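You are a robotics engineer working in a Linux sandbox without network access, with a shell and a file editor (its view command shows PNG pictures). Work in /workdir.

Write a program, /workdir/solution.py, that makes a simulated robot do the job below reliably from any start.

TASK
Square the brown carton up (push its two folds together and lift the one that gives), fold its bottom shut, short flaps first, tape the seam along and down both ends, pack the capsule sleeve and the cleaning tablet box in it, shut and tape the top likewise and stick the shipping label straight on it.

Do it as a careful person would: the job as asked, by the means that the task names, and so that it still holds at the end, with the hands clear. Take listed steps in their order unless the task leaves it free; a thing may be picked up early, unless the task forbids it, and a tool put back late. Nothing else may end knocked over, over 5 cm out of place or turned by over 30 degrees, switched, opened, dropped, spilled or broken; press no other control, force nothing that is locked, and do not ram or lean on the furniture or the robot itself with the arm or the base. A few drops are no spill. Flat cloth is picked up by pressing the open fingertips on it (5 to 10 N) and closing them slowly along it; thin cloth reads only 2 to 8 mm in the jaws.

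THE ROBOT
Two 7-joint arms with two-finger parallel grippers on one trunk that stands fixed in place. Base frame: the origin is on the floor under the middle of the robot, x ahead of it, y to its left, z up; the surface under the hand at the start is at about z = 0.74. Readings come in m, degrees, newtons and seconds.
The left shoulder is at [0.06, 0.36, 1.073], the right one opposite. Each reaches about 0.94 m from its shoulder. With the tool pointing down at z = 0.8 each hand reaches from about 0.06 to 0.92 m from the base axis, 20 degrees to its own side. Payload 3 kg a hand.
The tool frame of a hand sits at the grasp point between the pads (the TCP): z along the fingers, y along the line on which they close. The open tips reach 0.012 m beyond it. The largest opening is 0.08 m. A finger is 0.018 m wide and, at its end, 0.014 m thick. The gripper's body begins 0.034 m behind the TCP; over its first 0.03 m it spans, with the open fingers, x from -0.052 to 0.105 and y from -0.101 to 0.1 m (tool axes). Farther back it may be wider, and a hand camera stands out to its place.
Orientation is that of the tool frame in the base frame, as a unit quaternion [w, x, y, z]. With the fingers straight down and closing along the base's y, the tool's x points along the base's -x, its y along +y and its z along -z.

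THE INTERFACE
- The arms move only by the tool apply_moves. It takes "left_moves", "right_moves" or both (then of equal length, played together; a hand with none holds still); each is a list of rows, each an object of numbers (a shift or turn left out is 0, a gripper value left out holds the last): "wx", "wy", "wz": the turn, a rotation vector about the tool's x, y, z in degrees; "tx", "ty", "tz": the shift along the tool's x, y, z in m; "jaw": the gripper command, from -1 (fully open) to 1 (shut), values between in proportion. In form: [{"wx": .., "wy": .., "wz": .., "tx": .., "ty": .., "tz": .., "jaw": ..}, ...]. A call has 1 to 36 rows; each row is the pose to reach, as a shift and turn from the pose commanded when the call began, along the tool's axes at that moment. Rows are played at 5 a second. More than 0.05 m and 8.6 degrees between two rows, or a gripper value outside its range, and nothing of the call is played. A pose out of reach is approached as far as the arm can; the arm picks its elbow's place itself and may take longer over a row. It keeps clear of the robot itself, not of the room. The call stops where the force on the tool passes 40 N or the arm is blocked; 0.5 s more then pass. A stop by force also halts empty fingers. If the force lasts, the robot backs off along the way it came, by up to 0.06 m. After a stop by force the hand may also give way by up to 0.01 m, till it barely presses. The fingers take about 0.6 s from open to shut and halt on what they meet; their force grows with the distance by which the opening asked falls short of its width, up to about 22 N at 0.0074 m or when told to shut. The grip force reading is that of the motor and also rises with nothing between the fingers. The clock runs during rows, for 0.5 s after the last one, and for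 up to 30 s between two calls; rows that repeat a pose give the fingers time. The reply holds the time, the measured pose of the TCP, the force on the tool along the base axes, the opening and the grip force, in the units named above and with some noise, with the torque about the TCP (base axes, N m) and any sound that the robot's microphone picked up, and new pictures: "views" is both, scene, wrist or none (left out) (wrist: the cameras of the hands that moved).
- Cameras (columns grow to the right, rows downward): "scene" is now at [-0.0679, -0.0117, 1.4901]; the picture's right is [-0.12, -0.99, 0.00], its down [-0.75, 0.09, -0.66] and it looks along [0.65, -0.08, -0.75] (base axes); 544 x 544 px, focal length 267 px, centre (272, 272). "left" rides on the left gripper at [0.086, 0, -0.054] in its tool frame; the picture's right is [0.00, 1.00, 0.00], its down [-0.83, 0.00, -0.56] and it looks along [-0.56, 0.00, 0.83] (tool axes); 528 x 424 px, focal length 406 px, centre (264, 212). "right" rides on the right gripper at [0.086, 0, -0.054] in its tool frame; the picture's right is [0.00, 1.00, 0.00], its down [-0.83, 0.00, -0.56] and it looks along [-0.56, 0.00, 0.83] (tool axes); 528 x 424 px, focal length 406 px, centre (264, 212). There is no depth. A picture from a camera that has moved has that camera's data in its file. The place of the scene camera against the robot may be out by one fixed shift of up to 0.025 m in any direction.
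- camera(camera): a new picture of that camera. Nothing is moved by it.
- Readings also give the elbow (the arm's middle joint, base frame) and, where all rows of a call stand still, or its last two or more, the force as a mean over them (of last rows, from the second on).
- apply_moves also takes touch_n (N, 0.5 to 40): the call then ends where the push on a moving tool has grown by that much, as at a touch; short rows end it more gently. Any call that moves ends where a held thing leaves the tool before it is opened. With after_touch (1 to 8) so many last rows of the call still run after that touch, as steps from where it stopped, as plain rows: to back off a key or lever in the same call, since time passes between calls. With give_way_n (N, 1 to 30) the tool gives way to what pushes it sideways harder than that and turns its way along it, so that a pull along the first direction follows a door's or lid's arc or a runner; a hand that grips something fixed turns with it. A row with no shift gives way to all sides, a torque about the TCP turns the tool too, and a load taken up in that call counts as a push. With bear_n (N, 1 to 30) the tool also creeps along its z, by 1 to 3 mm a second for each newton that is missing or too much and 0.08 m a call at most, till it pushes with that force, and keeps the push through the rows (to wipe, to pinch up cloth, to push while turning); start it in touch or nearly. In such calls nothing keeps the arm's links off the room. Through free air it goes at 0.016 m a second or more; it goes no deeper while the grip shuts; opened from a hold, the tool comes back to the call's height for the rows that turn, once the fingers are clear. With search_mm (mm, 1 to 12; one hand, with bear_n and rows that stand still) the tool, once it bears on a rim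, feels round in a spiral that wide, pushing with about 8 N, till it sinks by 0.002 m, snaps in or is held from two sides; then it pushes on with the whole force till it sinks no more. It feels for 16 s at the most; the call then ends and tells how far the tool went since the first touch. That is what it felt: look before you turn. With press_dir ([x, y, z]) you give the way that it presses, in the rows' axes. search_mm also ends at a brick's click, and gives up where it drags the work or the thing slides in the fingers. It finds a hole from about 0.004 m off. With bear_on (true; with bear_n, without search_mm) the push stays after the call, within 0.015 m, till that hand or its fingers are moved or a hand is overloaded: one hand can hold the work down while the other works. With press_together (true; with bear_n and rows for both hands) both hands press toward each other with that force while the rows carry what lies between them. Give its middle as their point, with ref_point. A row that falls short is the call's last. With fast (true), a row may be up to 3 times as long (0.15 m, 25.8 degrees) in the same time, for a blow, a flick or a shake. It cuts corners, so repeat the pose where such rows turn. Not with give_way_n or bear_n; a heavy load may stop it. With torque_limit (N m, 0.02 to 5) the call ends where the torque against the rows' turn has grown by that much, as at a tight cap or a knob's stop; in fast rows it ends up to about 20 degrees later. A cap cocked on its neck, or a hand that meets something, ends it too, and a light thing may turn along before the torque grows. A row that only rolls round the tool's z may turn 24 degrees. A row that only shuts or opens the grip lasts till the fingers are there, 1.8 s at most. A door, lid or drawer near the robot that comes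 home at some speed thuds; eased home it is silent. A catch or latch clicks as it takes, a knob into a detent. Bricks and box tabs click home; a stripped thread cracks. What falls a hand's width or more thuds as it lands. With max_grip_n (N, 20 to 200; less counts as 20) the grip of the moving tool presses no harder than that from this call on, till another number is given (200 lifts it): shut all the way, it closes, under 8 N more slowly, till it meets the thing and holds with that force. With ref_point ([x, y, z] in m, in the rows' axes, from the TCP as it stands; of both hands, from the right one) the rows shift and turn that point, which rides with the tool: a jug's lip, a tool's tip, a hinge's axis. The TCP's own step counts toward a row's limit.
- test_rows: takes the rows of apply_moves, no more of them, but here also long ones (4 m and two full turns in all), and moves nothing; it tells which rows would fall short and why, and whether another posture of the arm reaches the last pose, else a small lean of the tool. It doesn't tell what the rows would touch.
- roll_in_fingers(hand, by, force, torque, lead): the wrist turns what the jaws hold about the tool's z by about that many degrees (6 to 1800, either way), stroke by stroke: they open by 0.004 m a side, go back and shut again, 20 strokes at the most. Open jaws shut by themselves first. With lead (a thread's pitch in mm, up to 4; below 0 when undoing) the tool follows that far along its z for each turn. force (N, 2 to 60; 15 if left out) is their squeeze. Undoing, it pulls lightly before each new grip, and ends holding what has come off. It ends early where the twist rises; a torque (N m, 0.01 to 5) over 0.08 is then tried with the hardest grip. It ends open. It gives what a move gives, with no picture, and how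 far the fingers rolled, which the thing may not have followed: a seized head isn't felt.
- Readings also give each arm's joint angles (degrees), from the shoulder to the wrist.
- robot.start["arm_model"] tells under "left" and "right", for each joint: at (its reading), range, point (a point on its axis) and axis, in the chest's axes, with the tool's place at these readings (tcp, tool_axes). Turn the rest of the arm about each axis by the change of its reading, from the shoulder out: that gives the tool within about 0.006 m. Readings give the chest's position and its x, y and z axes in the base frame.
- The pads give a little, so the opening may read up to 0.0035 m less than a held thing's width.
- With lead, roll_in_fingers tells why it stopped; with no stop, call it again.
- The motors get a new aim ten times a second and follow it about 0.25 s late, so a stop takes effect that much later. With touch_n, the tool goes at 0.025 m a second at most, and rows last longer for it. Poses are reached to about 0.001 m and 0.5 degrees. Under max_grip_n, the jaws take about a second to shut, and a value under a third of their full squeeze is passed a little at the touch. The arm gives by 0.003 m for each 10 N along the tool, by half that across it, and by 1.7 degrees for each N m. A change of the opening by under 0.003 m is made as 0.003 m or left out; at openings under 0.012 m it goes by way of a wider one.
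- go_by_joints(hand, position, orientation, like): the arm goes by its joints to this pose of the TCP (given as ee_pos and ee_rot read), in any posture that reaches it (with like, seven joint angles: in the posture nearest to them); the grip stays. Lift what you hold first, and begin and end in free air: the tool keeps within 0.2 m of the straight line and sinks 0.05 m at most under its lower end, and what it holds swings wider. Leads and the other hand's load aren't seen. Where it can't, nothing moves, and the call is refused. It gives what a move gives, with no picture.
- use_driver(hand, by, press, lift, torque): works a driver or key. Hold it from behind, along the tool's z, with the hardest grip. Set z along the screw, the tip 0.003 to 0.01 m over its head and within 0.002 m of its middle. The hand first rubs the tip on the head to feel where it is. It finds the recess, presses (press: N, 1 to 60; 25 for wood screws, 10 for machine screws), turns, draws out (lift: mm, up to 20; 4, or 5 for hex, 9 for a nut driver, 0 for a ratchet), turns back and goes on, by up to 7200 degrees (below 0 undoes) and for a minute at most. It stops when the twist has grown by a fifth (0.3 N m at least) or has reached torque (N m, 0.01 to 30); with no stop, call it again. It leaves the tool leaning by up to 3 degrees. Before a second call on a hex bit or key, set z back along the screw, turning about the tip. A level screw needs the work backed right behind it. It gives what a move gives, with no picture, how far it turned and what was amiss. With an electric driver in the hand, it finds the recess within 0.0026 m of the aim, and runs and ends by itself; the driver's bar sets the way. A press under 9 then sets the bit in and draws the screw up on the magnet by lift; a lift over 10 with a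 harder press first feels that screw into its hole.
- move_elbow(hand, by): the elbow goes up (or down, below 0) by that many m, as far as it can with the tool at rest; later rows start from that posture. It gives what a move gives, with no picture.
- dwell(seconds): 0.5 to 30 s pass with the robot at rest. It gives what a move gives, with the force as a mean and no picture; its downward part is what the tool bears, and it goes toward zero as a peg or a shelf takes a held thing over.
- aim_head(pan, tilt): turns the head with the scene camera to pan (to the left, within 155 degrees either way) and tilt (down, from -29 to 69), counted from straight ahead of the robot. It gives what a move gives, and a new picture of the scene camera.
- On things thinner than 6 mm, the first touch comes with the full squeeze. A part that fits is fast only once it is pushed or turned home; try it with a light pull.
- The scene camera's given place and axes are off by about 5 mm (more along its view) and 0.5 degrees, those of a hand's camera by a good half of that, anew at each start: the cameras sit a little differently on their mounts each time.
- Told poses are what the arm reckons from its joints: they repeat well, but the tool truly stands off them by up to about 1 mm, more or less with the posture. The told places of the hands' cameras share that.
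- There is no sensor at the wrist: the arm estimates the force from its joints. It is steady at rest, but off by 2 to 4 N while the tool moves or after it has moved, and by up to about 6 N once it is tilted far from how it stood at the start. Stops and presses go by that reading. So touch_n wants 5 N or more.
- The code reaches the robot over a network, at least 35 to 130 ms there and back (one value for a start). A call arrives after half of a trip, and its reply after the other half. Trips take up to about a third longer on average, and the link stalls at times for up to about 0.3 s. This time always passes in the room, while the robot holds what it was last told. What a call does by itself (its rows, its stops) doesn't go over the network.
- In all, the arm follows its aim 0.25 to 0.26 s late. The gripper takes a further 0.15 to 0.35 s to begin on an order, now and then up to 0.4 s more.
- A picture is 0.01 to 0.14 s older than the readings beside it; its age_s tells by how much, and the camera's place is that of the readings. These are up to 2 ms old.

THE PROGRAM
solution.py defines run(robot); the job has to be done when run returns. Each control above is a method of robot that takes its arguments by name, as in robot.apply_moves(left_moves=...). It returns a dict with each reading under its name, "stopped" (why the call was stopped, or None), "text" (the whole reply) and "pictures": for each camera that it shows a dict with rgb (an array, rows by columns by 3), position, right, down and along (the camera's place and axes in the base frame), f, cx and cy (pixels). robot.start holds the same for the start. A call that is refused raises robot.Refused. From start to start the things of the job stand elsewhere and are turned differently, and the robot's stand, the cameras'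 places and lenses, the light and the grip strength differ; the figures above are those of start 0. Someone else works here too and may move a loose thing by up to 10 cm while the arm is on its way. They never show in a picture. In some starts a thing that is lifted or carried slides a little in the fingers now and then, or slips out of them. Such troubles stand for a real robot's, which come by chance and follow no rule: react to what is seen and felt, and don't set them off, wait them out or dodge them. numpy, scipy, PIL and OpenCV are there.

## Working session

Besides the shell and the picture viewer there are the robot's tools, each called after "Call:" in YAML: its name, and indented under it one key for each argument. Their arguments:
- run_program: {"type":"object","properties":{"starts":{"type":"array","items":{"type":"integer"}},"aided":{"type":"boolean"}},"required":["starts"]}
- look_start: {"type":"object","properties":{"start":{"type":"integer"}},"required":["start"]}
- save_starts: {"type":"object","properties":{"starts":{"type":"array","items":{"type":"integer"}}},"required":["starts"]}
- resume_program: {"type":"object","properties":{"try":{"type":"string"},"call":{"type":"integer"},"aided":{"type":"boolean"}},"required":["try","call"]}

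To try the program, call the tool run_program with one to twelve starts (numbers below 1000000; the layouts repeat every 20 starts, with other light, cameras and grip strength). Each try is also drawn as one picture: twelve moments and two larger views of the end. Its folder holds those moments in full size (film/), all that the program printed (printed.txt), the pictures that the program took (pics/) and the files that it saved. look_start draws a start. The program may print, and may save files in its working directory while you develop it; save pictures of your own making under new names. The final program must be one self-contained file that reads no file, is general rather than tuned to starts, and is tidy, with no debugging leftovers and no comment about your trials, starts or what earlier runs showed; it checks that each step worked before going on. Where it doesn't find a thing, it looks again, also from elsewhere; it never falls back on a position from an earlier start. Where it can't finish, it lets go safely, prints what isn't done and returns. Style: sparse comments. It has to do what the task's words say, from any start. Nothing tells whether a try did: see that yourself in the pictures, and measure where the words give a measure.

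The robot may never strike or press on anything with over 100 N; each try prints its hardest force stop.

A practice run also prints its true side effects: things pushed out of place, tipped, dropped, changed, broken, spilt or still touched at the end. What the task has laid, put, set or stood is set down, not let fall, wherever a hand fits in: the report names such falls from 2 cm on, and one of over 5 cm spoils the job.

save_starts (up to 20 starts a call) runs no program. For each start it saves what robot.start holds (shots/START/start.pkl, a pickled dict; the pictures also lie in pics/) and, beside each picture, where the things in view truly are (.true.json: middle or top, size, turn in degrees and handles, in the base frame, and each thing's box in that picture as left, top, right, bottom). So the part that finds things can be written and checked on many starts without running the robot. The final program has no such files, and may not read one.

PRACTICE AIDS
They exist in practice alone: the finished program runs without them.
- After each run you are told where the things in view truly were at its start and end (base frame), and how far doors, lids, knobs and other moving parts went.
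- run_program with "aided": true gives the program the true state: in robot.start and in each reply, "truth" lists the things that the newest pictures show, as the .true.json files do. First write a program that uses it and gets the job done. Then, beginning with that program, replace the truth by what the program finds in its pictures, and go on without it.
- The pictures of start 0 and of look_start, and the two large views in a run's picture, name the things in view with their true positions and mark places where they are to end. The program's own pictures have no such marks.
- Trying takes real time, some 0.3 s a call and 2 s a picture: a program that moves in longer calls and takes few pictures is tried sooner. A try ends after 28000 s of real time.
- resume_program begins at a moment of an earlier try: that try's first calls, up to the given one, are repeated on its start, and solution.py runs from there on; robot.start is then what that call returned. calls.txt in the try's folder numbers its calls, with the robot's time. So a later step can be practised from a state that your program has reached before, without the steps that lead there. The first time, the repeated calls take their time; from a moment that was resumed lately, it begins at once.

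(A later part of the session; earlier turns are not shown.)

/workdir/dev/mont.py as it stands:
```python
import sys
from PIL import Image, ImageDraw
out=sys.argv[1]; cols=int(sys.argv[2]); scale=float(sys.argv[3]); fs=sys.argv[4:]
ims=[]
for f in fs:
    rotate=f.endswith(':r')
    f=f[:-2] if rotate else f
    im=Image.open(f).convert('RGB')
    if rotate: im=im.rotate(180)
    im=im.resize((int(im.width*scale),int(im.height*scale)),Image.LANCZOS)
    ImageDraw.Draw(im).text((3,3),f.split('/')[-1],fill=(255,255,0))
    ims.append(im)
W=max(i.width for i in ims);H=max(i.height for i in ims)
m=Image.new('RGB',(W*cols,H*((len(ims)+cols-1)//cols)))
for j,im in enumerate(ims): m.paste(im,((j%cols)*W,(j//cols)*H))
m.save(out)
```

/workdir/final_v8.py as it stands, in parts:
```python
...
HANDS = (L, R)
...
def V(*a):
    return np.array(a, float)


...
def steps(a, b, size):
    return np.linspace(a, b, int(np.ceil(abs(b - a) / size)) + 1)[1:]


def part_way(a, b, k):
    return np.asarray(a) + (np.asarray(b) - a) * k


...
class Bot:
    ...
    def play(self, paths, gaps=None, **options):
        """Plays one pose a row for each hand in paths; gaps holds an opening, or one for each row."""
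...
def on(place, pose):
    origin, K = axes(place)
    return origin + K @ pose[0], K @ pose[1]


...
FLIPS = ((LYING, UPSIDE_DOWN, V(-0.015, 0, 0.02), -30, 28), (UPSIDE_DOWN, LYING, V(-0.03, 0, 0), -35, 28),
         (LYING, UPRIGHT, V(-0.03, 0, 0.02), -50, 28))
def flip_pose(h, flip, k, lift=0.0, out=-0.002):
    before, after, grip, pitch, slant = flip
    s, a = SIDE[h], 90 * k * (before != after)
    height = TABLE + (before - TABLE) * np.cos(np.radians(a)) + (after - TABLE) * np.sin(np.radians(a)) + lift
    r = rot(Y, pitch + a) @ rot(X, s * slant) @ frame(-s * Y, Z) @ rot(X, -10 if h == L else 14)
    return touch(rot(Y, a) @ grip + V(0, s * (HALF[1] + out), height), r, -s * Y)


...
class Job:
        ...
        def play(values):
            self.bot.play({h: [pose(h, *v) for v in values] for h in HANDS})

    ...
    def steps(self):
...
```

Call:
resume_program:
  try: "160_start8016"
  call: 74
  aided: true

```text
start 8016: the program ran to its end; ended at 171 s after 5 calls; force stops 0; side effects: order carton right is still touched; order carton left is still touched; picture: runs/161_start8016/film.png
truly, at the start (base frame, m): capsule sleeve middle [0.713, 0.102, 0.76], turned 95.0 degrees; brown carton inside top [0.461, 0.026, 0.813], turned -110.0 degrees; cleaning tablet box middle [0.661, -0.162, 0.757], turned -107.0 degrees; shipping label middle [0.593, 0.273, 0.815], turned -94.0 degrees; label feeder middle [0.619, 0.272, 0.777], turned -94.0 degrees; red tape gun middle [0.551, -0.324, 0.769], turned -9.0 degrees; long dark post middle [0.665, 0.455, 0.832], turned -90.0 degrees; brown carton back top flap middle [0.536, -0.15, 0.751], turned to 0.0 degrees (shut 90.0, open 0.0); long dark post middle [0.665, 0.505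, 0.832], turned -90.0 degrees; brown carton back wall middle [0.455, -0.121, 0.751], turned to 178.0 degrees (shut 90.0, open 0.0); brass thumb nut middle [0.585, 0.46, 0.75], turned -90.0 degrees; leaflet middle [0.907, -0.124, 0.873], turned -93.0 degrees; brown carton front top flap middle [0.584, -0.019, 0.742], turned to 0.0 degrees (shut 90.0, open 0.0); short pale post middle [0.665, 0.555, 0.818], turned -90.0 degrees; brown carton left top flap middle [0.59, 0.011, 0.748], turned to 0.0 degrees (shut 90.0, open 0.0); brass thumb nut middle [0.585, 0.515, 0.75], turned -90.0 degrees
truly, at the end (base frame, m): brown carton middle [0.37, -0.029, 0.845], turned -89.0 degrees; capsule sleeve middle [0.713, 0.102, 0.76], turned 95.0 degrees; brown carton inside top [0.416, -0.028, 0.916], turned -89.0 degrees; cleaning tablet box middle [0.7, -0.158, 0.757], turned -90.0 degrees; shipping label middle [0.593, 0.273, 0.815], turned -94.0 degrees; brown carton left wall middle [0.431, 0.054, 0.875], turned to 73.3 degrees (shut 90.0, open 0.0); brown carton right wall middle [0.435, -0.149, 0.874], turned to 73.3 degrees (shut 90.0, open 0.0); brown carton right bottom flap middle [0.4, -0.15, 0.948], turned to 0.0 degrees (shut 90.0, open 0.0); brown carton left bottom flap middle [0.396, 0.054, 0.949], turned to -0.0 degrees (shut 90.0, open 0.0); brown carton left top flap middle [0.467, 0.055, 0.8], turned to -0.1 degrees (shut 90.0, open 0.0); brown carton right top flap middle [0.471, -0.148, 0.8], turned to -0.1 degrees (shut 90.0, open 0.0); brown carton back wall middle [0.496, -0.066, 0.904], turned to 106.7 degrees (shut 90.0, open 0.0); brown carton back bottom flap middle [0.459, -0.067, 0.982], turned to 0.0 degrees (shut 90.0, open 0.0); brown carton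 front bottom flap middle [0.333, -0.03, 0.923], turned to 0.0 degrees (shut 90.0, open 0.0); brown carton front top flap middle [0.413, -0.028, 0.77], turned to 9.6 degrees (shut 90.0, open 0.0); brown carton back top flap middle [0.533, -0.065, 0.826], turned to 0.0 degrees (shut 90.0, open 0.0)
truly, parts that move: brown carton back top flap turns from 90 (shut) to 0 (open) degrees: 0 at the start, 0 to 0 on the way, 0 at the end; brown carton back wall turns from 90 (shut) to 0 (open) degrees: 178 at the start, 48.5 to 178 on the way, 106.7 at the end; brown carton front top flap turns from 90 (shut) to 0 (open) degrees: 0 at the start, 0 to 9.8 on the way, 9.6 at the end; brown carton left top flap turns from 90 (shut) to 0 (open) degrees: 0 at the start, -0.1 to 0 on the way, -0.1 at the end; brown carton left wall turns from 90 (shut) to 0 (open) degrees: 2 at the start, 2 to 131.5 on the way, 73.3 at the end; brown carton left bottom flap turns from 90 (shut) to 0 (open) degrees: 0 at the start, 0 to 0 on the way, -0 at the end; brown carton front bottom flap turns from 90 (shut) to 0 (open) degrees: 0 at the start, 0 to 0 on the way, 0 at the end; brown carton back bottom flap turns from 90 (shut) to 0 (open) degrees: 0 at the start, 0 to 0 on the way, 0 at the end
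carton inside', 'top': [0.416, -0.028, 0.916], 'size': [0.188, 0.128], 'yaw': -89.0}
   {'name': 'brown carton left wall', 'centre': [0.431, 0.054, 0.875], 'moves': 'turns', 'axis': [-0.43, -0.01, 0.9], 'pivot': [0.492, 0.034, 0.903], 'now': 73.3, 'shut_open': [90.0, 0.0]}
   {'name': 'brown carton right wall', 'centre': [0.435, -0.149, 0.874], 'moves': 'turns', 'axis': [-0.43, -0.01, 0.9], 'pivot': [0.375, -0.129, 0.845], 'now': 73.3, 'shut_open': [90.0, 0.0]}
   {'name': 'brown carton right bottom flap', 'centre': [0.4, -0.15, 0.948], 'handles': [[0.368, -0.144, 0.964]], 'moves': 'turns', 'axis': [-0.87, 0.27, -0.41], 'pivot': [0.415, -0.15, 0.916], 'now': 0.0, 'shut_open': [90.0, 0.0]}
   {'name': 'brown carton left bottom flap', 'centre': [0.396, 0.054, 0.949], 'handles': [[0.403, 0.047, 0.983]], 'moves': 'turns', 'axis': [0.87, -0.27, 0.41], 'pivot': [0.411, 0.054, 0.917], 'now': -0.0, 'shut_open': [90.0, 0.0]}
   {'name': 'brown carton left top flap', 'centre': [0.467, 0.055, 0.8], 'handles': [[0.478, 0.056, 0.776]], 'moves': 'turns', 'axis': [-0.87, 0.27, -0.41], 'pivot': [0.451, 0.055, 0.832], 'now': -0.1, 'shut_open': [90.0, 0.0]}
   {'name': 'brown carton right top flap', 'centre': [0.471, -0.148, 0.8], 'handles': [[0.482, -0.148, 0.775]], 'moves': 'turns', 'axis': [0.87, -0.27, 0.41], 'pivot': [0.455, -0.149, 0.832], 'now': -0.1, 'shut_open': [90.0, 0.0]}
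   {'name': 'brown carton back wall', 'centre': [0.496, -0.066, 0.904], 'moves': 'turns', 'axis': [-0.43, -0.01, 0.9], 'pivot': [0.497, -0.166, 0.903], 'now': 106.7, 'shut_open': [90.0, 0.0]}
   {'name': 'brown carton back bottom flap', 'centre': [0.459, -0.067, 0.982], 'handles': [[0.448, -0.099, 1.007]], 'moves': 'turns', 'axis': [0.03, -1.0, 0.0], 'pivot': [0.474, -0.066, 0.95], 'now': 0.0, 'shut_open': [90.0, 0.0]}
   {'name': 'brown carton front bottom flap', 'centre': [0.333, -0.03, 0.923], 'handles': [[0.321, 0.002, 0.947]], 'moves': 'turns', 'axis': [-0.03, 1.0, 0.0], 'pivot': [0.349, -0.029, 0.89], 'now': 0.0, 'shut_open': [90.0, 0.0]}
   {'name': 'brown carton front top flap', 'centre': [0.413, -0.028, 0.77], 'handles': [[0.428, -0.027, 0.747]], 'moves': 'turns', 'axis': [0.03, -1.0, 0.0], 'pivot': [0.392, -0.028, 0.799], 'now': 9.6, 'shut_open': [90.0, 0.0]}
   {'name': 'brown carton back top flap', 'centre': [0.533, -0.065, 0.826], 'handles': [[0.545, -0.065, 0.801]], 'moves': 'turns', 'axis': [-0.03, 1.0, 0.0], 'pivot': [0.518, -0.065, 0.858], 'now': 0.0, 'shut_open': [90.0, 0.0]}
```

```bash
cd /workdir; head -12 runs/161_start8016/printed.txt | cut -c1-400; cat > solution.py <<'E'
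import numpy as np
def run(robot):
    r = robot.start
    print({k: np.round(r[k], 3).tolist() for k in r if k.endswith(("ee_pos", "contact_force"))}, r.get("stopped"))
    for c in ("scene", "left", "right"):
        robot.camera(camera=c)
E
python dev/mont.py /tmp/m.png 3 0.8 $(ls runs/161_start8016/pics/*.png | tail -4 | head -3)
```

```text
start {'left_ee_pos': [0.443, 0.068, 0.885], 'left_contact_force': [2.6, 4.4, 6.7], 'right_ee_pos': [0.436, -0.171, 0.885], 'right_contact_force': [1.7, -4.5, 1.8]} None
   {'name': 'brown carton inside', 'top': [0.416, -0.028, 0.916], 'size': [0.188, 0.128], 'yaw': -89.0}
   {'name': 'brown carton left wall', 'centre': [0.431, 0.054, 0.874], 'moves': 'turns', 'axis': [-0.43, -0.01, 0.9], 'pivot': [0.492, 0.034, 0.903], 'now': 73.2, 'shut_open': [90.0, 0.0]}
   {'name': 'brown carton left bottom flap', 'centre': [0.396, 0.053, 0.949], 'handles': [[0.403, 0.047, 0.983]], 'moves': 'turns', 'axis': [0.87, -0.27, 0.41], 'pivot': [0.411, 0.054, 0.917], 'now': -0.0, 'shut_open': [90.0, 0.0]}
   {'name': 'brown carton left top flap', 'centre': [0.466, 0.055, 0.8], 'handles': [[0.478, 0.056, 0.775]], 'moves': 'turns', 'axis': [-0.87, 0.27, -0.41], 'pivot': [0.451, 0.055, 0.832], 'now': -0.1, 'shut_open': [90.0, 0.0]}
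   {'name': 'brown carton back wall', 'centre': [0.496, -0.066, 0.904], 'moves': 'turns', 'axis': [-0.43, -0.01, 0.9], 'pivot': [0.497, -0.166, 0.903], 'now': 106.8, 'shut_open': [90.0, 0.0]}
   {'name': 'brown carton back bottom flap', 'centre': [0.459, -0.067, 0.982], 'handles': [[0.448, -0.099, 1.006]], 'moves': 'turns', 'axis': [0.03, -1.0, 0.0], 'pivot': [0.474, -0.066, 0.949], 'now': 0.0, 'shut_open': [90.0, 0.0]}
   {'name': 'brown carton front bottom flap', 'centre': [0.333, -0.03, 0.923], 'handles': [[0.321, 0.002, 0.947]], 'moves': 'turns', 'axis': [-0.03, 1.0, 0.0], 'pivot': [0.349, -0.029, 0.89], 'now': 0.0, 'shut_open': [90.0, 0.0]}
   {'name': 'brown carton front top flap', 'centre': [0.413, -0.028, 0.77], 'handles': [[0.428, -0.027, 0.747]], 'moves': 'turns', 'axis': [0.03, -1.0, 0.0], 'pivot': [0.392, -0.028, 0.799], 'now': 9.8, 'shut_open': [90.0, 0.0]}
   {'name': 'brown carton back top flap', 'centre': [0.533, -0.065, 0.826], 'handles': [[0.545, -0.065, 0.801]], 'moves': 'turns', 'axis': [-0.03, 1.0, 0.0], 'pivot': [0.517, -0.065, 0.858], 'now': 0.0, 'shut_open': [90.0, 0.0]}
scene {} None
   {'name': 'brown carton', 'centre': [0.37, -0.029, 0.845], 'size': [0.2, 0.101, 0.004], 'yaw': -89.0, 'tilt': 65, 'foot_top_z': [0.798, 0.891]}
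```

Call:
resume_program:
  try: "160_start8016"
  call: 73

```text
start 8016: the program ran to its end; ended at 161 s after 3 calls; force stops 0; side effects: order carton right is still touched; order carton left is still touched; picture: runs/162_start8016/film.png
truly, at the start (base frame, m): capsule sleeve middle [0.713, 0.102, 0.76], turned 95.0 degrees; brown carton inside top [0.461, 0.026, 0.813], turned -110.0 degrees; cleaning tablet box middle [0.661, -0.162, 0.757], turned -107.0 degrees; shipping label middle [0.593, 0.273, 0.815], turned -94.0 degrees; label feeder middle [0.619, 0.272, 0.777], turned -94.0 degrees; red tape gun middle [0.551, -0.324, 0.769], turned -9.0 degrees; long dark post middle [0.665, 0.455, 0.832], turned -90.0 degrees; brown carton back top flap middle [0.536, -0.15, 0.751], turned to 0.0 degrees (shut 90.0, open 0.0); long dark post middle [0.665, 0.505, 0.832], turned -90.0 degrees; brown carton back wall middle [0.455, -0.121, 0.751], turned to 178.0 degrees (shut 90.0, open 0.0); brass thumb nut middle [0.585, 0.46, 0.75], turned -90.0 degrees; leaflet middle [0.907, -0.124, 0.873], turned -93.0 degrees; brown carton front top flap middle [0.584, -0.019, 0.742], turned to 0.0 degrees (shut 90.0, open 0.0); short pale post middle [0.665, 0.555, 0.818], turned -90.0 degrees; brown carton left top flap middle [0.59, 0.011, 0.748], turned to 0.0 degrees (shut 90.0, open 0.0); brass thumb nut middle [0.585, 0.515, 0.75], turned -90.0 degrees
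truly, at the end (base frame, m): brown carton middle [0.466, -0.013, 0.742], turned -98.0 degrees; capsule sleeve middle [0.713, 0.102, 0.76], turned 95.0 degrees; cleaning tablet box middle [0.7, -0.158, 0.757], turned -90.0 degrees; shipping label middle [0.593, 0.273, 0.815], turned -94.0 degrees; brown carton left wall middle [0.479, 0.082, 0.814], turned to 84.5 degrees (shut 90.0, open 0.0); brown carton right wall middle [0.45, -0.12, 0.813], turned to 84.5 degrees (shut 90.0, open 0.0); brown carton left bottom flap middle [0.397, 0.093, 0.814], turned to -0.0 degrees (shut 90.0, open 0.0); brown carton right bottom flap middle [0.369, -0.108, 0.813], turned to 0.0 degrees (shut 90.0, open 0.0); brown carton right top flap middle [0.532, -0.132, 0.813], turned to 0.0 degrees (shut 90.0, open 0.0); brown carton left top flap middle [0.561, 0.07, 0.814], turned to -0.0 degrees (shut 90.0, open 0.0); brown carton back wall middle [0.464, -0.026, 0.885], turned to 95.5 degrees (shut 90.0, open 0.0); brown carton back bottom flap middle [0.378, -0.014, 0.885], turned to 0.0 degrees (shut 90.0, open 0.0); brown carton front bottom flap middle [0.38, 0.0, 0.742], turned to 0.0 degrees (shut 90.0, open 0.0); brown carton back top flap middle [0.549, -0.038, 0.885], turned to 0.0 degrees (shut 90.0, open 0.0); brown carton front top flap middle [0.551, -0.025, 0.742], turned to 0.1 degrees (shut 90.0, open 0.0); label feeder middle [0.619, 0.272, 0.777], turned -94.0 degrees
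truly, parts that move: brown carton back top flap turns from 90 (shut) to 0 (open) degrees: 0 at the start, 0 to 0 on the way, 0 at the end; brown carton back wall turns from 90 (shut) to 0 (open) degrees: 178 at the start, 48.5 to 178 on the way, 95.5 at the end; brown carton front top flap turns from 90 (shut) to 0 (open) degrees: 0 at the start, 0 to 0.1 on the way, 0.1 at the end; brown carton left top flap turns from 90 (shut) to 0 (open) degrees: 0 at the start, 0 to 0 on the way, -0 at the end; brown carton left wall turns from 90 (shut) to 0 (open) degrees: 2 at the start, 2 to 131.5 on the way, 84.5 at the end; brown carton left bottom flap turns from 90 (shut) to 0 (open) degrees: 0 at the start, 0 to 0 on the way, -0 at the end; brown carton front bottom flap turns from 90 (shut) to 0 (open) degrees: 0 at the start, 0 to 0 on the way, 0 at the end; brown carton back bottom flap turns from 90 (shut) to 0 (open) degrees: 0 at the start, 0 to 0 on the way, 0 at the end
{'left_ee_pos': [0.457, 0.1, 0.827], 'left_contact_force': [1.2, 5.7, 1.8], 'right_ee_pos': [0.426, -0.137, 0.827], 'right_contact_force': [0.2, -6.4, -2.1]} None
```

View /tmp/m.png

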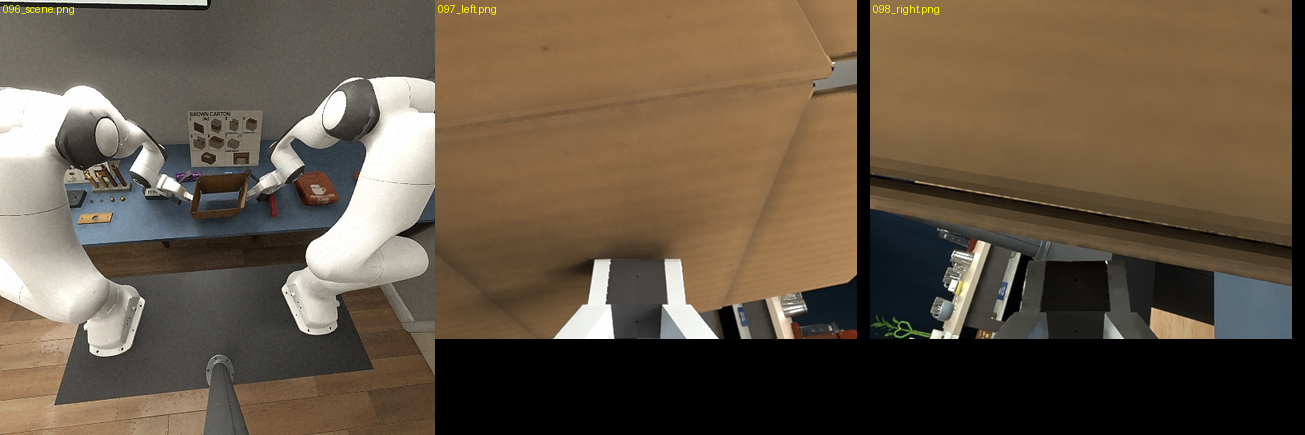

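```bash
cd /workdir; cat src/b_motion.py; cat dev/rs.py; cat mkdev.py; cat x.sh; sed -n 1,96p src/a_base.py
```

```text
class Arm:
    """Kinematics, to choose postures that keep the elbow up and the joints off their limits."""

    def __init__(self, model, chest):
        self.q0 = np.radians(model["at"])
        self.low, self.high = np.radians(model["range"]).T
        self.low[3] = max(self.low[3], np.radians(35))
        self.points = np.array(model["point"]) + chest
        self.axes = np.array([unit(a) for a in model["axis"]])
        self.tcp = np.array(model["tcp"]) + chest
        self.tool = Rotation.from_matrix(np.array(model["tool_axes"]).T).as_matrix()

    def forward(self, q):
        r, t, points, spins = np.eye(3), np.zeros(3), [], []
        for point, axis, angle in zip(self.points, self.axes, np.degrees(q - self.q0)):
            points.append(r @ point + t)
            spins.append(r @ axis)
            m = rot(spins[-1], angle)
            r, t = m @ r, m @ (t - points[-1]) + points[-1]
        p = r @ self.tcp + t
        return p, r @ self.tool, np.vstack([np.cross(spins, p - points).T, 0.3 * np.transpose(spins)])

    def solve(self, pose, q, rounds):
        for _ in range(rounds):
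            at, tool, jac = self.forward(q)
            miss = np.r_[pose[0] - at, 0.3 * Rotation.from_matrix(pose[1] @ tool.T).as_rotvec()]
            if np.linalg.norm(miss) < 3e-4:
                break
            dq = jac.T @ np.linalg.solve(jac @ jac.T + 1e-4 * np.eye(6), miss)
            q = np.clip(q + dq * min(1, 0.4 / abs(dq).max()), self.low, self.high)
        return q, np.linalg.norm(miss)

    def follow(self, poses, q):
        """The least distance from a joint limit along the poses, in degrees, and the last posture."""
        least = 180.0
        for pose in poses[:1] + path(poses[0], poses[1:], 0.07, 16):
            q, miss = self.solve(pose, q, 12)
            least = min(least, np.degrees(np.minimum(q - self.low, self.high - q)).min() - 1000 * miss)
            if least < -10:
                break
        return least, q

    def posture(self, poses):
        """A natural posture at poses[0] from which the arm can follow them all, and its margin."""
        found = []
        for twist, roll in itertools.product((0, 70, -70), (-150, -45, 60)):
            q = np.radians([20, 10, 0, 130, twist, 60, roll])
            for _ in range(3):
                q[2] = 0
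                q, miss = self.solve(poses[0], q, 15)
            if all(abs(q - other).max() > 0.3 for other in found):
                found.append(q)
        margins = [self.follow(poses, q)[0] for q in found]
        costs = [abs(q[2]) + abs(q[0]) / 2 + max(0, abs(q[4]) - 1.8) + max(0, -q[5]) / 2 - min(m, 20) / 50 + 3 * (m < 0)
                 for q, m in zip(found, margins)]
        return found[np.argmin(costs)], margins[np.argmin(costs)]

    def leading_to(self, poses, like, joint):
        """The posture at poses[0] from which the arm gets to the last pose with one joint as in `like`."""
        q = np.radians(like)
        for _ in range(10):
            q[joint] = np.radians(like[joint])
            q = self.solve(poses[-1], q, 15)[0]
        return self.follow(poses[::-1], q)[::-1]


def between(a, b, shares):
    turns = Slerp([0, 1], Rotation.from_matrix([a[1], b[1]]))(shares).as_matrix()
    return [(a[0] + (b[0] - a[0]) * k, r) for k, r in zip(shares, turns)]


def path(start, poses, step, turn=8.0):
    out = []
    for a, b in zip([start, *poses], poses):
        n = int(max(np.linalg.norm(b[0] - a[0]) / step, turn_between(a[1], b[1]) / turn) + 0.99)
        out += between(a, b, np.linspace(0, 1, n + 1)[1:]) if n else []
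    return out or list(poses[-1:])


def nearest(poses, pose):
    return np.argmin([np.linalg.norm(p - pose[0]) + 0.003 * turn_between(r, pose[1]) for p, r in poses])


def levelled(pose):
    """The pose at a height for travelling: over the things, with the wrist under the lamp."""
    return V(*pose[0][:2], np.clip(pose[0][2], 1.03, 1.06)), pose[1]


class Bot:
    def __init__(self, robot):
        self.robot, self.last, self.heard = robot, robot.start, ""
        self.arms = {h: Arm(robot.start["arm_model"][h], np.array(robot.start["chest position"])) for h in HANDS}
        self.aim = {h: self.pose(h) for h in HANDS}

    def pose(self, h):
        w, x, y, z = self.last[h + "_ee_rot"]
        return V(*self.last[h + "_ee_pos"]), Rotation.from_quat([x, y, z, w]).as_matrix()

    def force(self, h):
        return V(*self.last[h + "_contact_force"])

    def joints(self, h):
        return np.radians(self.last[h + "_joint angles"])

    def gap(self, h):
        return self.last[h + "_finger_gap"]

    def sync(self, *hands):
        self.aim.update({h: self.pose(h) for h in hands})

    def take(self, reply, touching=False):
        self.last = reply
        self.heard += " ".join(line for line in reply["text"].split("\n") if "heard" in line)
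        if reply["stopped"]:
            self.sync(*HANDS)
            if not touching:
                raise Failed(f"the arm was stopped: {reply['stopped']}")

    def rows(self, h, poses, gaps):
        at, tool = self.aim[h]
        rows = []
        for (p, r), gap in zip(poses, gaps):
            move = (*tool.T @ (p - at), *np.degrees(Rotation.from_matrix(tool.T @ r).as_rotvec()))
            rows.append(dict(zip(("tx", "ty", "tz", "wx", "wy", "wz"), map(float, move))))
            if gap is not None:
                rows[-1]["jaw"] = float(np.clip(1 - gap / 0.04, -1, 1))
        return rows

    def play(self, paths, gaps=None, **options):
        """Plays one pose a row for each hand in paths; gaps holds an opening, or one for each row."""
        count = max(map(len, paths.values()))
        paths = {h: poses + poses[-1:] * (count - len(poses)) for h, poses in paths.items()}
        gaps = {h: np.broadcast_to((gaps or {}).get(h), count) for h in paths}
        for i in range(0, count, 36):
            moves = {h + "_moves": self.rows(h, poses[i:i + 36], gaps[h][i:]) for h, poses in paths.items()}
            self.aim.update({h: poses[i:i + 36][-1] for h, poses in paths.items()})
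            self.take(self.robot.apply_moves(**moves, **options), "touch_n" in options)
            if self.last["stopped"]:
                return
            for h in paths:
                (p, r), (aim, tool) = self.pose(h), self.aim[h]
                if np.linalg.norm(p - aim) > 0.015 or turn_between(r, tool) > 6:
                    self.sync(*HANDS)
                    raise FellShort(f"the {h} arm fell short")

    def creep(self, h, *poses, step=0.004, gap=None, **options):
        self.play({h: path(self.aim[h], poses, step)}, {h: gap}, **options)

    def lower(self, h, pose, slack=0.004):
        self.creep(h, pose, step=0.005, touch_n=10)
        if np.linalg.norm(self.aim[h][0] - pose[0]) > slack:
            raise Failed(f"the {h} hand met something")

    def move_all(self, routes, gaps=None, step=0.045):
        paths = {}
        for h, poses in routes.items():
            *early, before, end = [self.aim[h]] + path(self.aim[h], poses, step)
            paths[h] = (early + [before])[1:] + between(before, end, (0.6, 0.9, 1.0))
        self.play(paths, gaps)

    def move(self, h, *poses, step=0.045, gap=None):
        self.move_all({h: poses}, {h: gap}, step)

    def jaws(self, h, gap, **options):
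        self.play({h: [self.aim[h]] * 6}, {h: gap}, **options)

    def dwell(self, seconds):
        self.take(self.robot.dwell(seconds=seconds))

    def turn_joints(self, h, pose, posture):
        x, y, z, w = Rotation.from_matrix(pose[1]).as_quat().tolist()
        try:
            reply = self.robot.go_by_joints(hand=h, position=pose[0].tolist(), orientation=[w, x, y, z], like=np.degrees(posture).tolist())
        except self.robot.Refused:
            way = [self.arms[h].forward(part_way(self.joints(h), posture, k)) for k in steps(0, 0.9, 0.1)]
            return self.move(h, *map(levelled, way), pose)
        self.aim[h] = pose
        self.take(reply)

    def drawn_in(self, h, pose, posture):
        """The pose moved toward the arm's own shoulder as far as this posture allows, and the posture there."""
        x, y, _ = pose[0]
        for share in (1, 0.6, 0.3, 0):
            near = shifted(pose, share * V(min(0, 0.5 - x), SIDE[h] * max(0, 0.2 - SIDE[h] * (y - MIDDLE)), 0))
            slack, q = self.arms[h].follow([pose, near], posture)
            if slack > 5:
                break
        return near, q

    def enter(self, routes, gaps=None, like=None):
        """Takes each hand over the things to the first of its poses, in a posture that suits them all."""
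        ways = {}
        for h in sorted(routes, key=lambda h: abs(self.aim[h][0][1] - MIDDLE)):
            arm, poses = self.arms[h], [levelled(routes[h][0]), *routes[h]]
            best, margin = arm.posture(poses) if like is None else arm.leading_to(poses, *like)
            aside, posture = self.drawn_in(h, poses[0], best)
            way = [levelled(self.aim[h])] + [aside] * (len(routes) > 1)
            on_the_way, q = arm.follow([self.aim[h], *way, poses[0]], self.joints(h))
            if on_the_way < 2 or abs(q - best).max() > (0.1 if like else 0.35) or arm.follow(poses, q)[0] < min(15, margin - 2):
                with contextlib.suppress(FellShort):
                    self.move(h, way[0])
                    if way[0][0][0] > 0.52:
                        self.move(h, self.drawn_in(h, way[0], self.joints(h))[0])
                self.turn_joints(h, aside, posture)
                way = []
            elif len(routes) > 1:
                self.move(h, *way)
                way = []
            ways[h] = way + poses[:2]
        self.move_all(ways, gaps)


# rebuild a Job's survey from a FINAL run's pictures
import sys; sys.path.insert(0,'/workdir/dev')
from h import *
class B: pass
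def rebuild(d, layout):
    start=pickle.load(open(f'/workdir/shots/{layout}/start.pkl','rb'))
    job=Job.__new__(Job); job.lenses={h:Lens() for h in HANDS}
    P={h:[pic(f) for f in pics(d,h)[1:3]] for h in HANDS}
    for h in HANDS: job.lenses[h].calibrate(P[h],0.08)
    starts=sum((View(P[h][0],job.lenses[h]).table_starts() for h in HANDS),[]); job.edge=float(np.percentile(starts,25))
    views=[View(P[h][i],job.lenses[h],job.edge) for i in (0,1) for h in HANDS]
    job.places={n:max((v.search(n,sh) for v in views),key=lambda r:r[0])[1] for n,sh in SHAPES.items()}
    job.clutter=clutter(views[:2],job.places)
    job.bot=B(); job.bot.arms={h:Arm(start['arm_model'][h],np.array(start['chest position'])) for h in HANDS}
    job.start=start
    return job
def P(d,n):
    f=glob.glob(f'{d}/pics/{n:03d}_*.png')[0]; return pic(f), f.split('_')[-1][:-4]
#!/usr/bin/env python
# mkdev.py FIRST LAST [run folder prefix]
import os,sys,glob,pickle,zlib,base64
first,last=int(sys.argv[1]),int(sys.argv[2]); state=''; call=0
if len(sys.argv)>3:
    d=glob.glob(f'/workdir/runs/{sys.argv[3]}*')[0]; raw=open(glob.glob(f'{d}/**/state{first}.pkl',recursive=True)[0],'rb').read()
    state=base64.b64encode(zlib.compress(raw)).decode(); call=pickle.loads(raw)['call']; print(d.split('/')[-1],'call',call)
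s=''.join(open(f).read() for f in sorted(glob.glob('/workdir/src/[a-f]_*.py')))+open('/workdir/src/z_dev.py').read().replace('#STATE',f'FIRST, LAST, CALL0, TRIES, STATE = {first}, {last}, {call}, {os.environ.get("TRIES", 2)}, "{state}"')
open('/workdir/solution.py','w').write(s); compile(s,'s','exec')
#!/bin/bash
# x.sh file [FIRST prefix]: dev build + experiment file (redefines run or Job methods)
/workdir/mkdev.py ${2:-0} ${3:-17} $4 && cat $1 >> /workdir/solution.py && python -m py_compile /workdir/solution.py
"""Squares up a carton, tapes its bottom, packs it, tapes its top and labels it."""
import collections
import contextlib
import itertools
from functools import partial

import cv2
import numpy as np
from scipy import ndimage
from scipy.spatial.transform import Rotation, Slerp

X, Y, Z = np.eye(3)
L, R = "left", "right"
HANDS = (L, R)
SIDE, OTHER = {L: 1, R: -1}, {L: R, R: L}
TABLE, MIDDLE = 0.74, -0.08

# A place is (x, y, yaw). The carton's x runs across its seam, its y along it.
HALF = np.array([0.0735, 0.1035, 0.0528])
FLAP = 0.071
UPSIDE_DOWN, LYING, UPRIGHT = TABLE + 0.121, TABLE + 0.0735, TABLE + 0.053
SLEEVE, TABLETS, GUN, LABEL, CARTON = "capsule sleeve", "tablet box", "tape gun", "label", "carton"
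SIZE = {SLEEVE: (0.15, 0.04, 0.04), TABLETS: (0.11, 0.045, 0.035)}
GUN_Z = TABLE + 0.029
LABEL_HALF, LABEL_Z, LABEL_ACROSS = (0.057, 0.038), TABLE + 0.075, 0.028


class Failed(Exception):
    pass


class FellShort(Failed):
    pass


def V(*a):
    return np.array(a, float)


def unit(v):
    return np.asarray(v, float) / np.linalg.norm(v)


def rot(axis, degrees):
    x, y, z = axis
    k, a = np.array([[0, -z, y], [z, 0, -x], [-y, x, 0]]), np.radians(degrees)
    return np.eye(3) + np.sin(a) * k + (1 - np.cos(a)) * k @ k


def frame(z, x):
    z = unit(z)
    x = unit(x - z * (x @ z))
    return np.column_stack([x, np.cross(z, x), z])


def down(yaw=0.0):
    return rot(Z, yaw) @ np.diag([-1.0, 1.0, -1.0])


def turn_between(a, b):
    return np.degrees(np.arccos(np.clip((np.trace(a.T @ b) - 1) / 2, -1, 1)))


def wrap(angle, period=360):
    return (angle + period / 2) % period - period / 2


def ramp(x, a, b):
    return float(np.clip((x - a) / (b - a), 0, 1))


def steps(a, b, size):
    return np.linspace(a, b, int(np.ceil(abs(b - a) / size)) + 1)[1:]


def part_way(a, b, k):
    return np.asarray(a) + (np.asarray(b) - a) * k


def axes(place, z=0.0):
    return V(place[0], place[1], z), rot(Z, place[2])


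def placed(points, place):
    origin, K = axes(place)
    return origin + points @ K.T


def shifted(pose, by):
    return pose[0] + by, pose[1]


def block(*ranges):
    return np.array(list(itertools.product(*ranges)), float)
```

```bash
cd /workdir; cat > dev/x_flip.py <<'E'

def tell(r, tag):
    t = {x["name"]: x for x in r.get("truth", [])}
    w = t.get("brown carton left wall") or t.get("brown carton right wall") or t.get("brown carton back wall")
    f = t.get("brown carton front top flap", {})
    ax = w and w["axis"]
    print(tag, "turned", ax and round(np.degrees(np.arctan2(ax[2], np.hypot(ax[0], ax[1]))), 1), "shear", w and w["now"], w and w["centre"], "flap", f.get("now"),
          "L", np.round(r["left_ee_pos"], 3), np.round(r["left_contact_force"], 1), "R", np.round(r["right_ee_pos"], 3), np.round(r["right_contact_force"], 1))


def run(robot):
    from scipy.optimize import least_squares
    bot, flip = Bot(robot), FLIPS[0]
    fit = lambda k, P: least_squares(lambda p: np.concatenate([on(p, flip_pose(h, flip, k))[0] - P[h] for h in HANDS]), (0.45, 0, 0)).x
    start = fit(0, {h: bot.aim[h][0] for h in HANDS})
    end = fit(1, {L: V(0.443, 0.068, 0.885), R: V(0.436, -0.171, 0.885)})
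    print(start, end)
    pose = lambda h, k, lift=0.0, out=-0.002: on(part_way(start, end, k), flip_pose(h, flip, k, lift, out))
    bot.aim = {h: pose(h, 0) for h in HANDS}
    values = ([(0, lift) for lift in (0.002, 0.006, 0.011, 0.015)] + [(k * k * (3 - 2 * k), 0.015) for k in steps(0, 1, 1 / 25)]
              + [(1, lift) for lift in (0.011, 0.007, 0.004, 0.002, 0.0005, 0)])
    for i in range(0, len(values), 4):
        part = values[i:i + 4]
        bot.play({h: [pose(h, *v) for v in part] for h in HANDS}, views="scene")
        tell(bot.last, f"{90 * part[-1][0]:.0f}")
E
cat final_v8.py dev/x_flip.py > solution.py
```

```text
(no output)
```

Call:
resume_program:
  try: "160_start8016"
  call: 73
  aided: true

```text
start 8016: the program ran to its end; ended at 174 s after 9 calls; force stops 0; side effects: order carton right is still touched; order carton left is still touched; picture: runs/163_start8016/film.png
truly, at the start (base frame, m): capsule sleeve middle [0.713, 0.102, 0.76], turned 95.0 degrees; brown carton inside top [0.461, 0.026, 0.813], turned -110.0 degrees; cleaning tablet box middle [0.661, -0.162, 0.757], turned -107.0 degrees; shipping label middle [0.593, 0.273, 0.815], turned -94.0 degrees; label feeder middle [0.619, 0.272, 0.777], turned -94.0 degrees; red tape gun middle [0.551, -0.324, 0.769], turned -9.0 degrees; long dark post middle [0.665, 0.455, 0.832], turned -90.0 degrees; brown carton back top flap middle [0.536, -0.15, 0.751], turned to 0.0 degrees (shut 90.0, open 0.0); long dark post middle [0.665, 0.505, 0.832], turned -90.0 degrees; brown carton back wall middle [0.455, -0.121, 0.751], turned to 178.0 degrees (shut 90.0, open 0.0); brass thumb nut middle [0.585, 0.46, 0.75], turned -90.0 degrees; leaflet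 middle [0.907, -0.124, 0.873], turned -93.0 degrees; brown carton front top flap middle [0.584, -0.019, 0.742], turned to 0.0 degrees (shut 90.0, open 0.0); short pale post middle [0.665, 0.555, 0.818], turned -90.0 degrees; brown carton left top flap middle [0.59, 0.011, 0.748], turned to 0.0 degrees (shut 90.0, open 0.0); brass thumb nut middle [0.585, 0.515, 0.75], turned -90.0 degrees
truly, at the end (base frame, m): brown carton middle [0.351, -0.026, 0.862], turned -88.0 degrees; capsule sleeve middle [0.713, 0.102, 0.76], turned 95.0 degrees; brown carton inside top [0.422, -0.024, 0.907], turned -88.0 degrees; shipping label middle [0.593, 0.273, 0.815], turned -94.0 degrees; brown carton left wall middle [0.417, 0.058, 0.863], turned to 73.2 degrees (shut 90.0, open 0.0); brown carton right wall middle [0.424, -0.146, 0.862], turned to 73.2 degrees (shut 90.0, open 0.0); brown carton right bottom flap middle [0.423, -0.146, 0.945], turned to 0.0 degrees (shut 90.0, open 0.0); brown carton left bottom flap middle [0.416, 0.058, 0.945], turned to -0.0 degrees (shut 90.0, open 0.0); brown carton left top flap middle [0.418, 0.058, 0.781], turned to 0.0 degrees (shut 90.0, open 0.0); brown carton right top flap middle [0.425, -0.145, 0.78], turned to -0.0 degrees (shut 90.0, open 0.0); brown carton back wall middle [0.49, -0.061, 0.863], turned to 106.8 degrees (shut 90.0, open 0.0); brown carton back bottom flap middle [0.489, -0.062, 0.95], turned to 0.0 degrees (shut 90.0, open 0.0); brown carton front bottom flap middle [0.35, -0.027, 0.948], turned to 0.0 degrees (shut 90.0, open 0.0); brown carton front top flap middle [0.353, -0.026, 0.775], turned to 1.4 degrees (shut 90.0, open 0.0); red tape gun middle [0.551, -0.324, 0.769], turned -9.0 degrees; label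 feeder middle [0.619, 0.272, 0.777], turned -94.0 degrees
truly, parts that move: brown carton back top flap turns from 90 (shut) to 0 (open) degrees: 0 at the start, 0 to 0 on the way, 0 at the end; brown carton back wall turns from 90 (shut) to 0 (open) degrees: 178 at the start, 95.5 to 178 on the way, 106.8 at the end; brown carton front top flap turns from 90 (shut) to 0 (open) degrees: 0 at the start, 0 to 5.5 on the way, 1.4 at the end; brown carton left top flap turns from 90 (shut) to 0 (open) degrees: 0 at the start, 0 to 0 on the way, 0 at the end; brown carton left wall turns from 90 (shut) to 0 (open) degrees: 84.5 at the start, 73.2 to 84.5 on the way, 73.2 at the end; brown carton right wall turns from 90 (shut) to 0 (open) degrees: 84.5 at the start, 73.2 to 84.5 on the way, 73.2 at the end; brown carton left bottom flap turns from 90 (shut) to 0 (open) degrees: -0 at the start, -0 to -0 on the way, -0 at the end; brown carton right bottom flap turns from 90 (shut) to 0 (open) degrees: 0 at the start, 0 to 0 on the way, 0 at the end
[ 0.46481744 -0.02119559 -7.573831  ] [ 0.42570598 -0.05072442 -1.78683274]
0 turned 0.0 shear 84.5 [0.478, 0.082, 0.828] flap None L [0.457 0.101 0.842] [1.9 5.8 2.5] R [ 0.426 -0.137  0.842] [ 1.3 -3.8 -3.3]
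6 turned 7.5 shear 84.5 [0.474, 0.08, 0.84] flap None L [0.454 0.099 0.856] [-0.7  4.4  1. ] R [ 0.425 -0.14   0.858] [ 1.5 -4.7 -3.3]
22 turned 23.6 shear 84.5 [0.466, 0.075, 0.868] flap 0.1 L [0.451 0.093 0.889] [-0.2  4.4  0.4] R [ 0.426 -0.146  0.89 ] [-0.8 -5.  -3.3]
42 turned 43.6 shear 84.5 [0.455, 0.069, 0.89] flap 0.1 L [0.448 0.085 0.916] [-1.   6.4  2.1] R [ 0.429 -0.154  0.917] [ 0.8 -4.6 -3.1]
63 turned 61.7 shear 77.2 [0.429, 0.063, 0.881] flap 1.5 L [0.446 0.076 0.923] [3.2 3.6 3.6] R [ 0.433 -0.161  0.923] [ 1.2 -2.5 -2.3]
81 turned 65.7 shear 75.6 [0.426, 0.059, 0.878] flap 5.5 L [0.444 0.071 0.912] [0.5 4.2 4.7] R [ 0.435 -0.167  0.912] [ 0.8 -2.3 -1.5]
90 turned 78.5 shear 73.5 [0.421, 0.058, 0.873] flap 1.4 L [0.443 0.068 0.9  ] [-2.9  6.   2.8] R [ 0.436 -0.17   0.901] [ 2.1 -2.6 -0.9]
90 turned 86.6 shear 73.3 [0.418, 0.058, 0.865] flap 1.4 L [0.443 0.068 0.888] [-0.2  4.4  3.1] R [ 0.436 -0.17   0.888] [ 2.5 -2.3 -0.5]
90 turned 89.4 shear 73.2 [0.417, 0.058, 0.863] flap 1.4 L [0.443 0.068 0.884] [1.  2.9 3. ] R [ 0.436 -0.17   0.885] [ 1.  -2.1  0.9]
```

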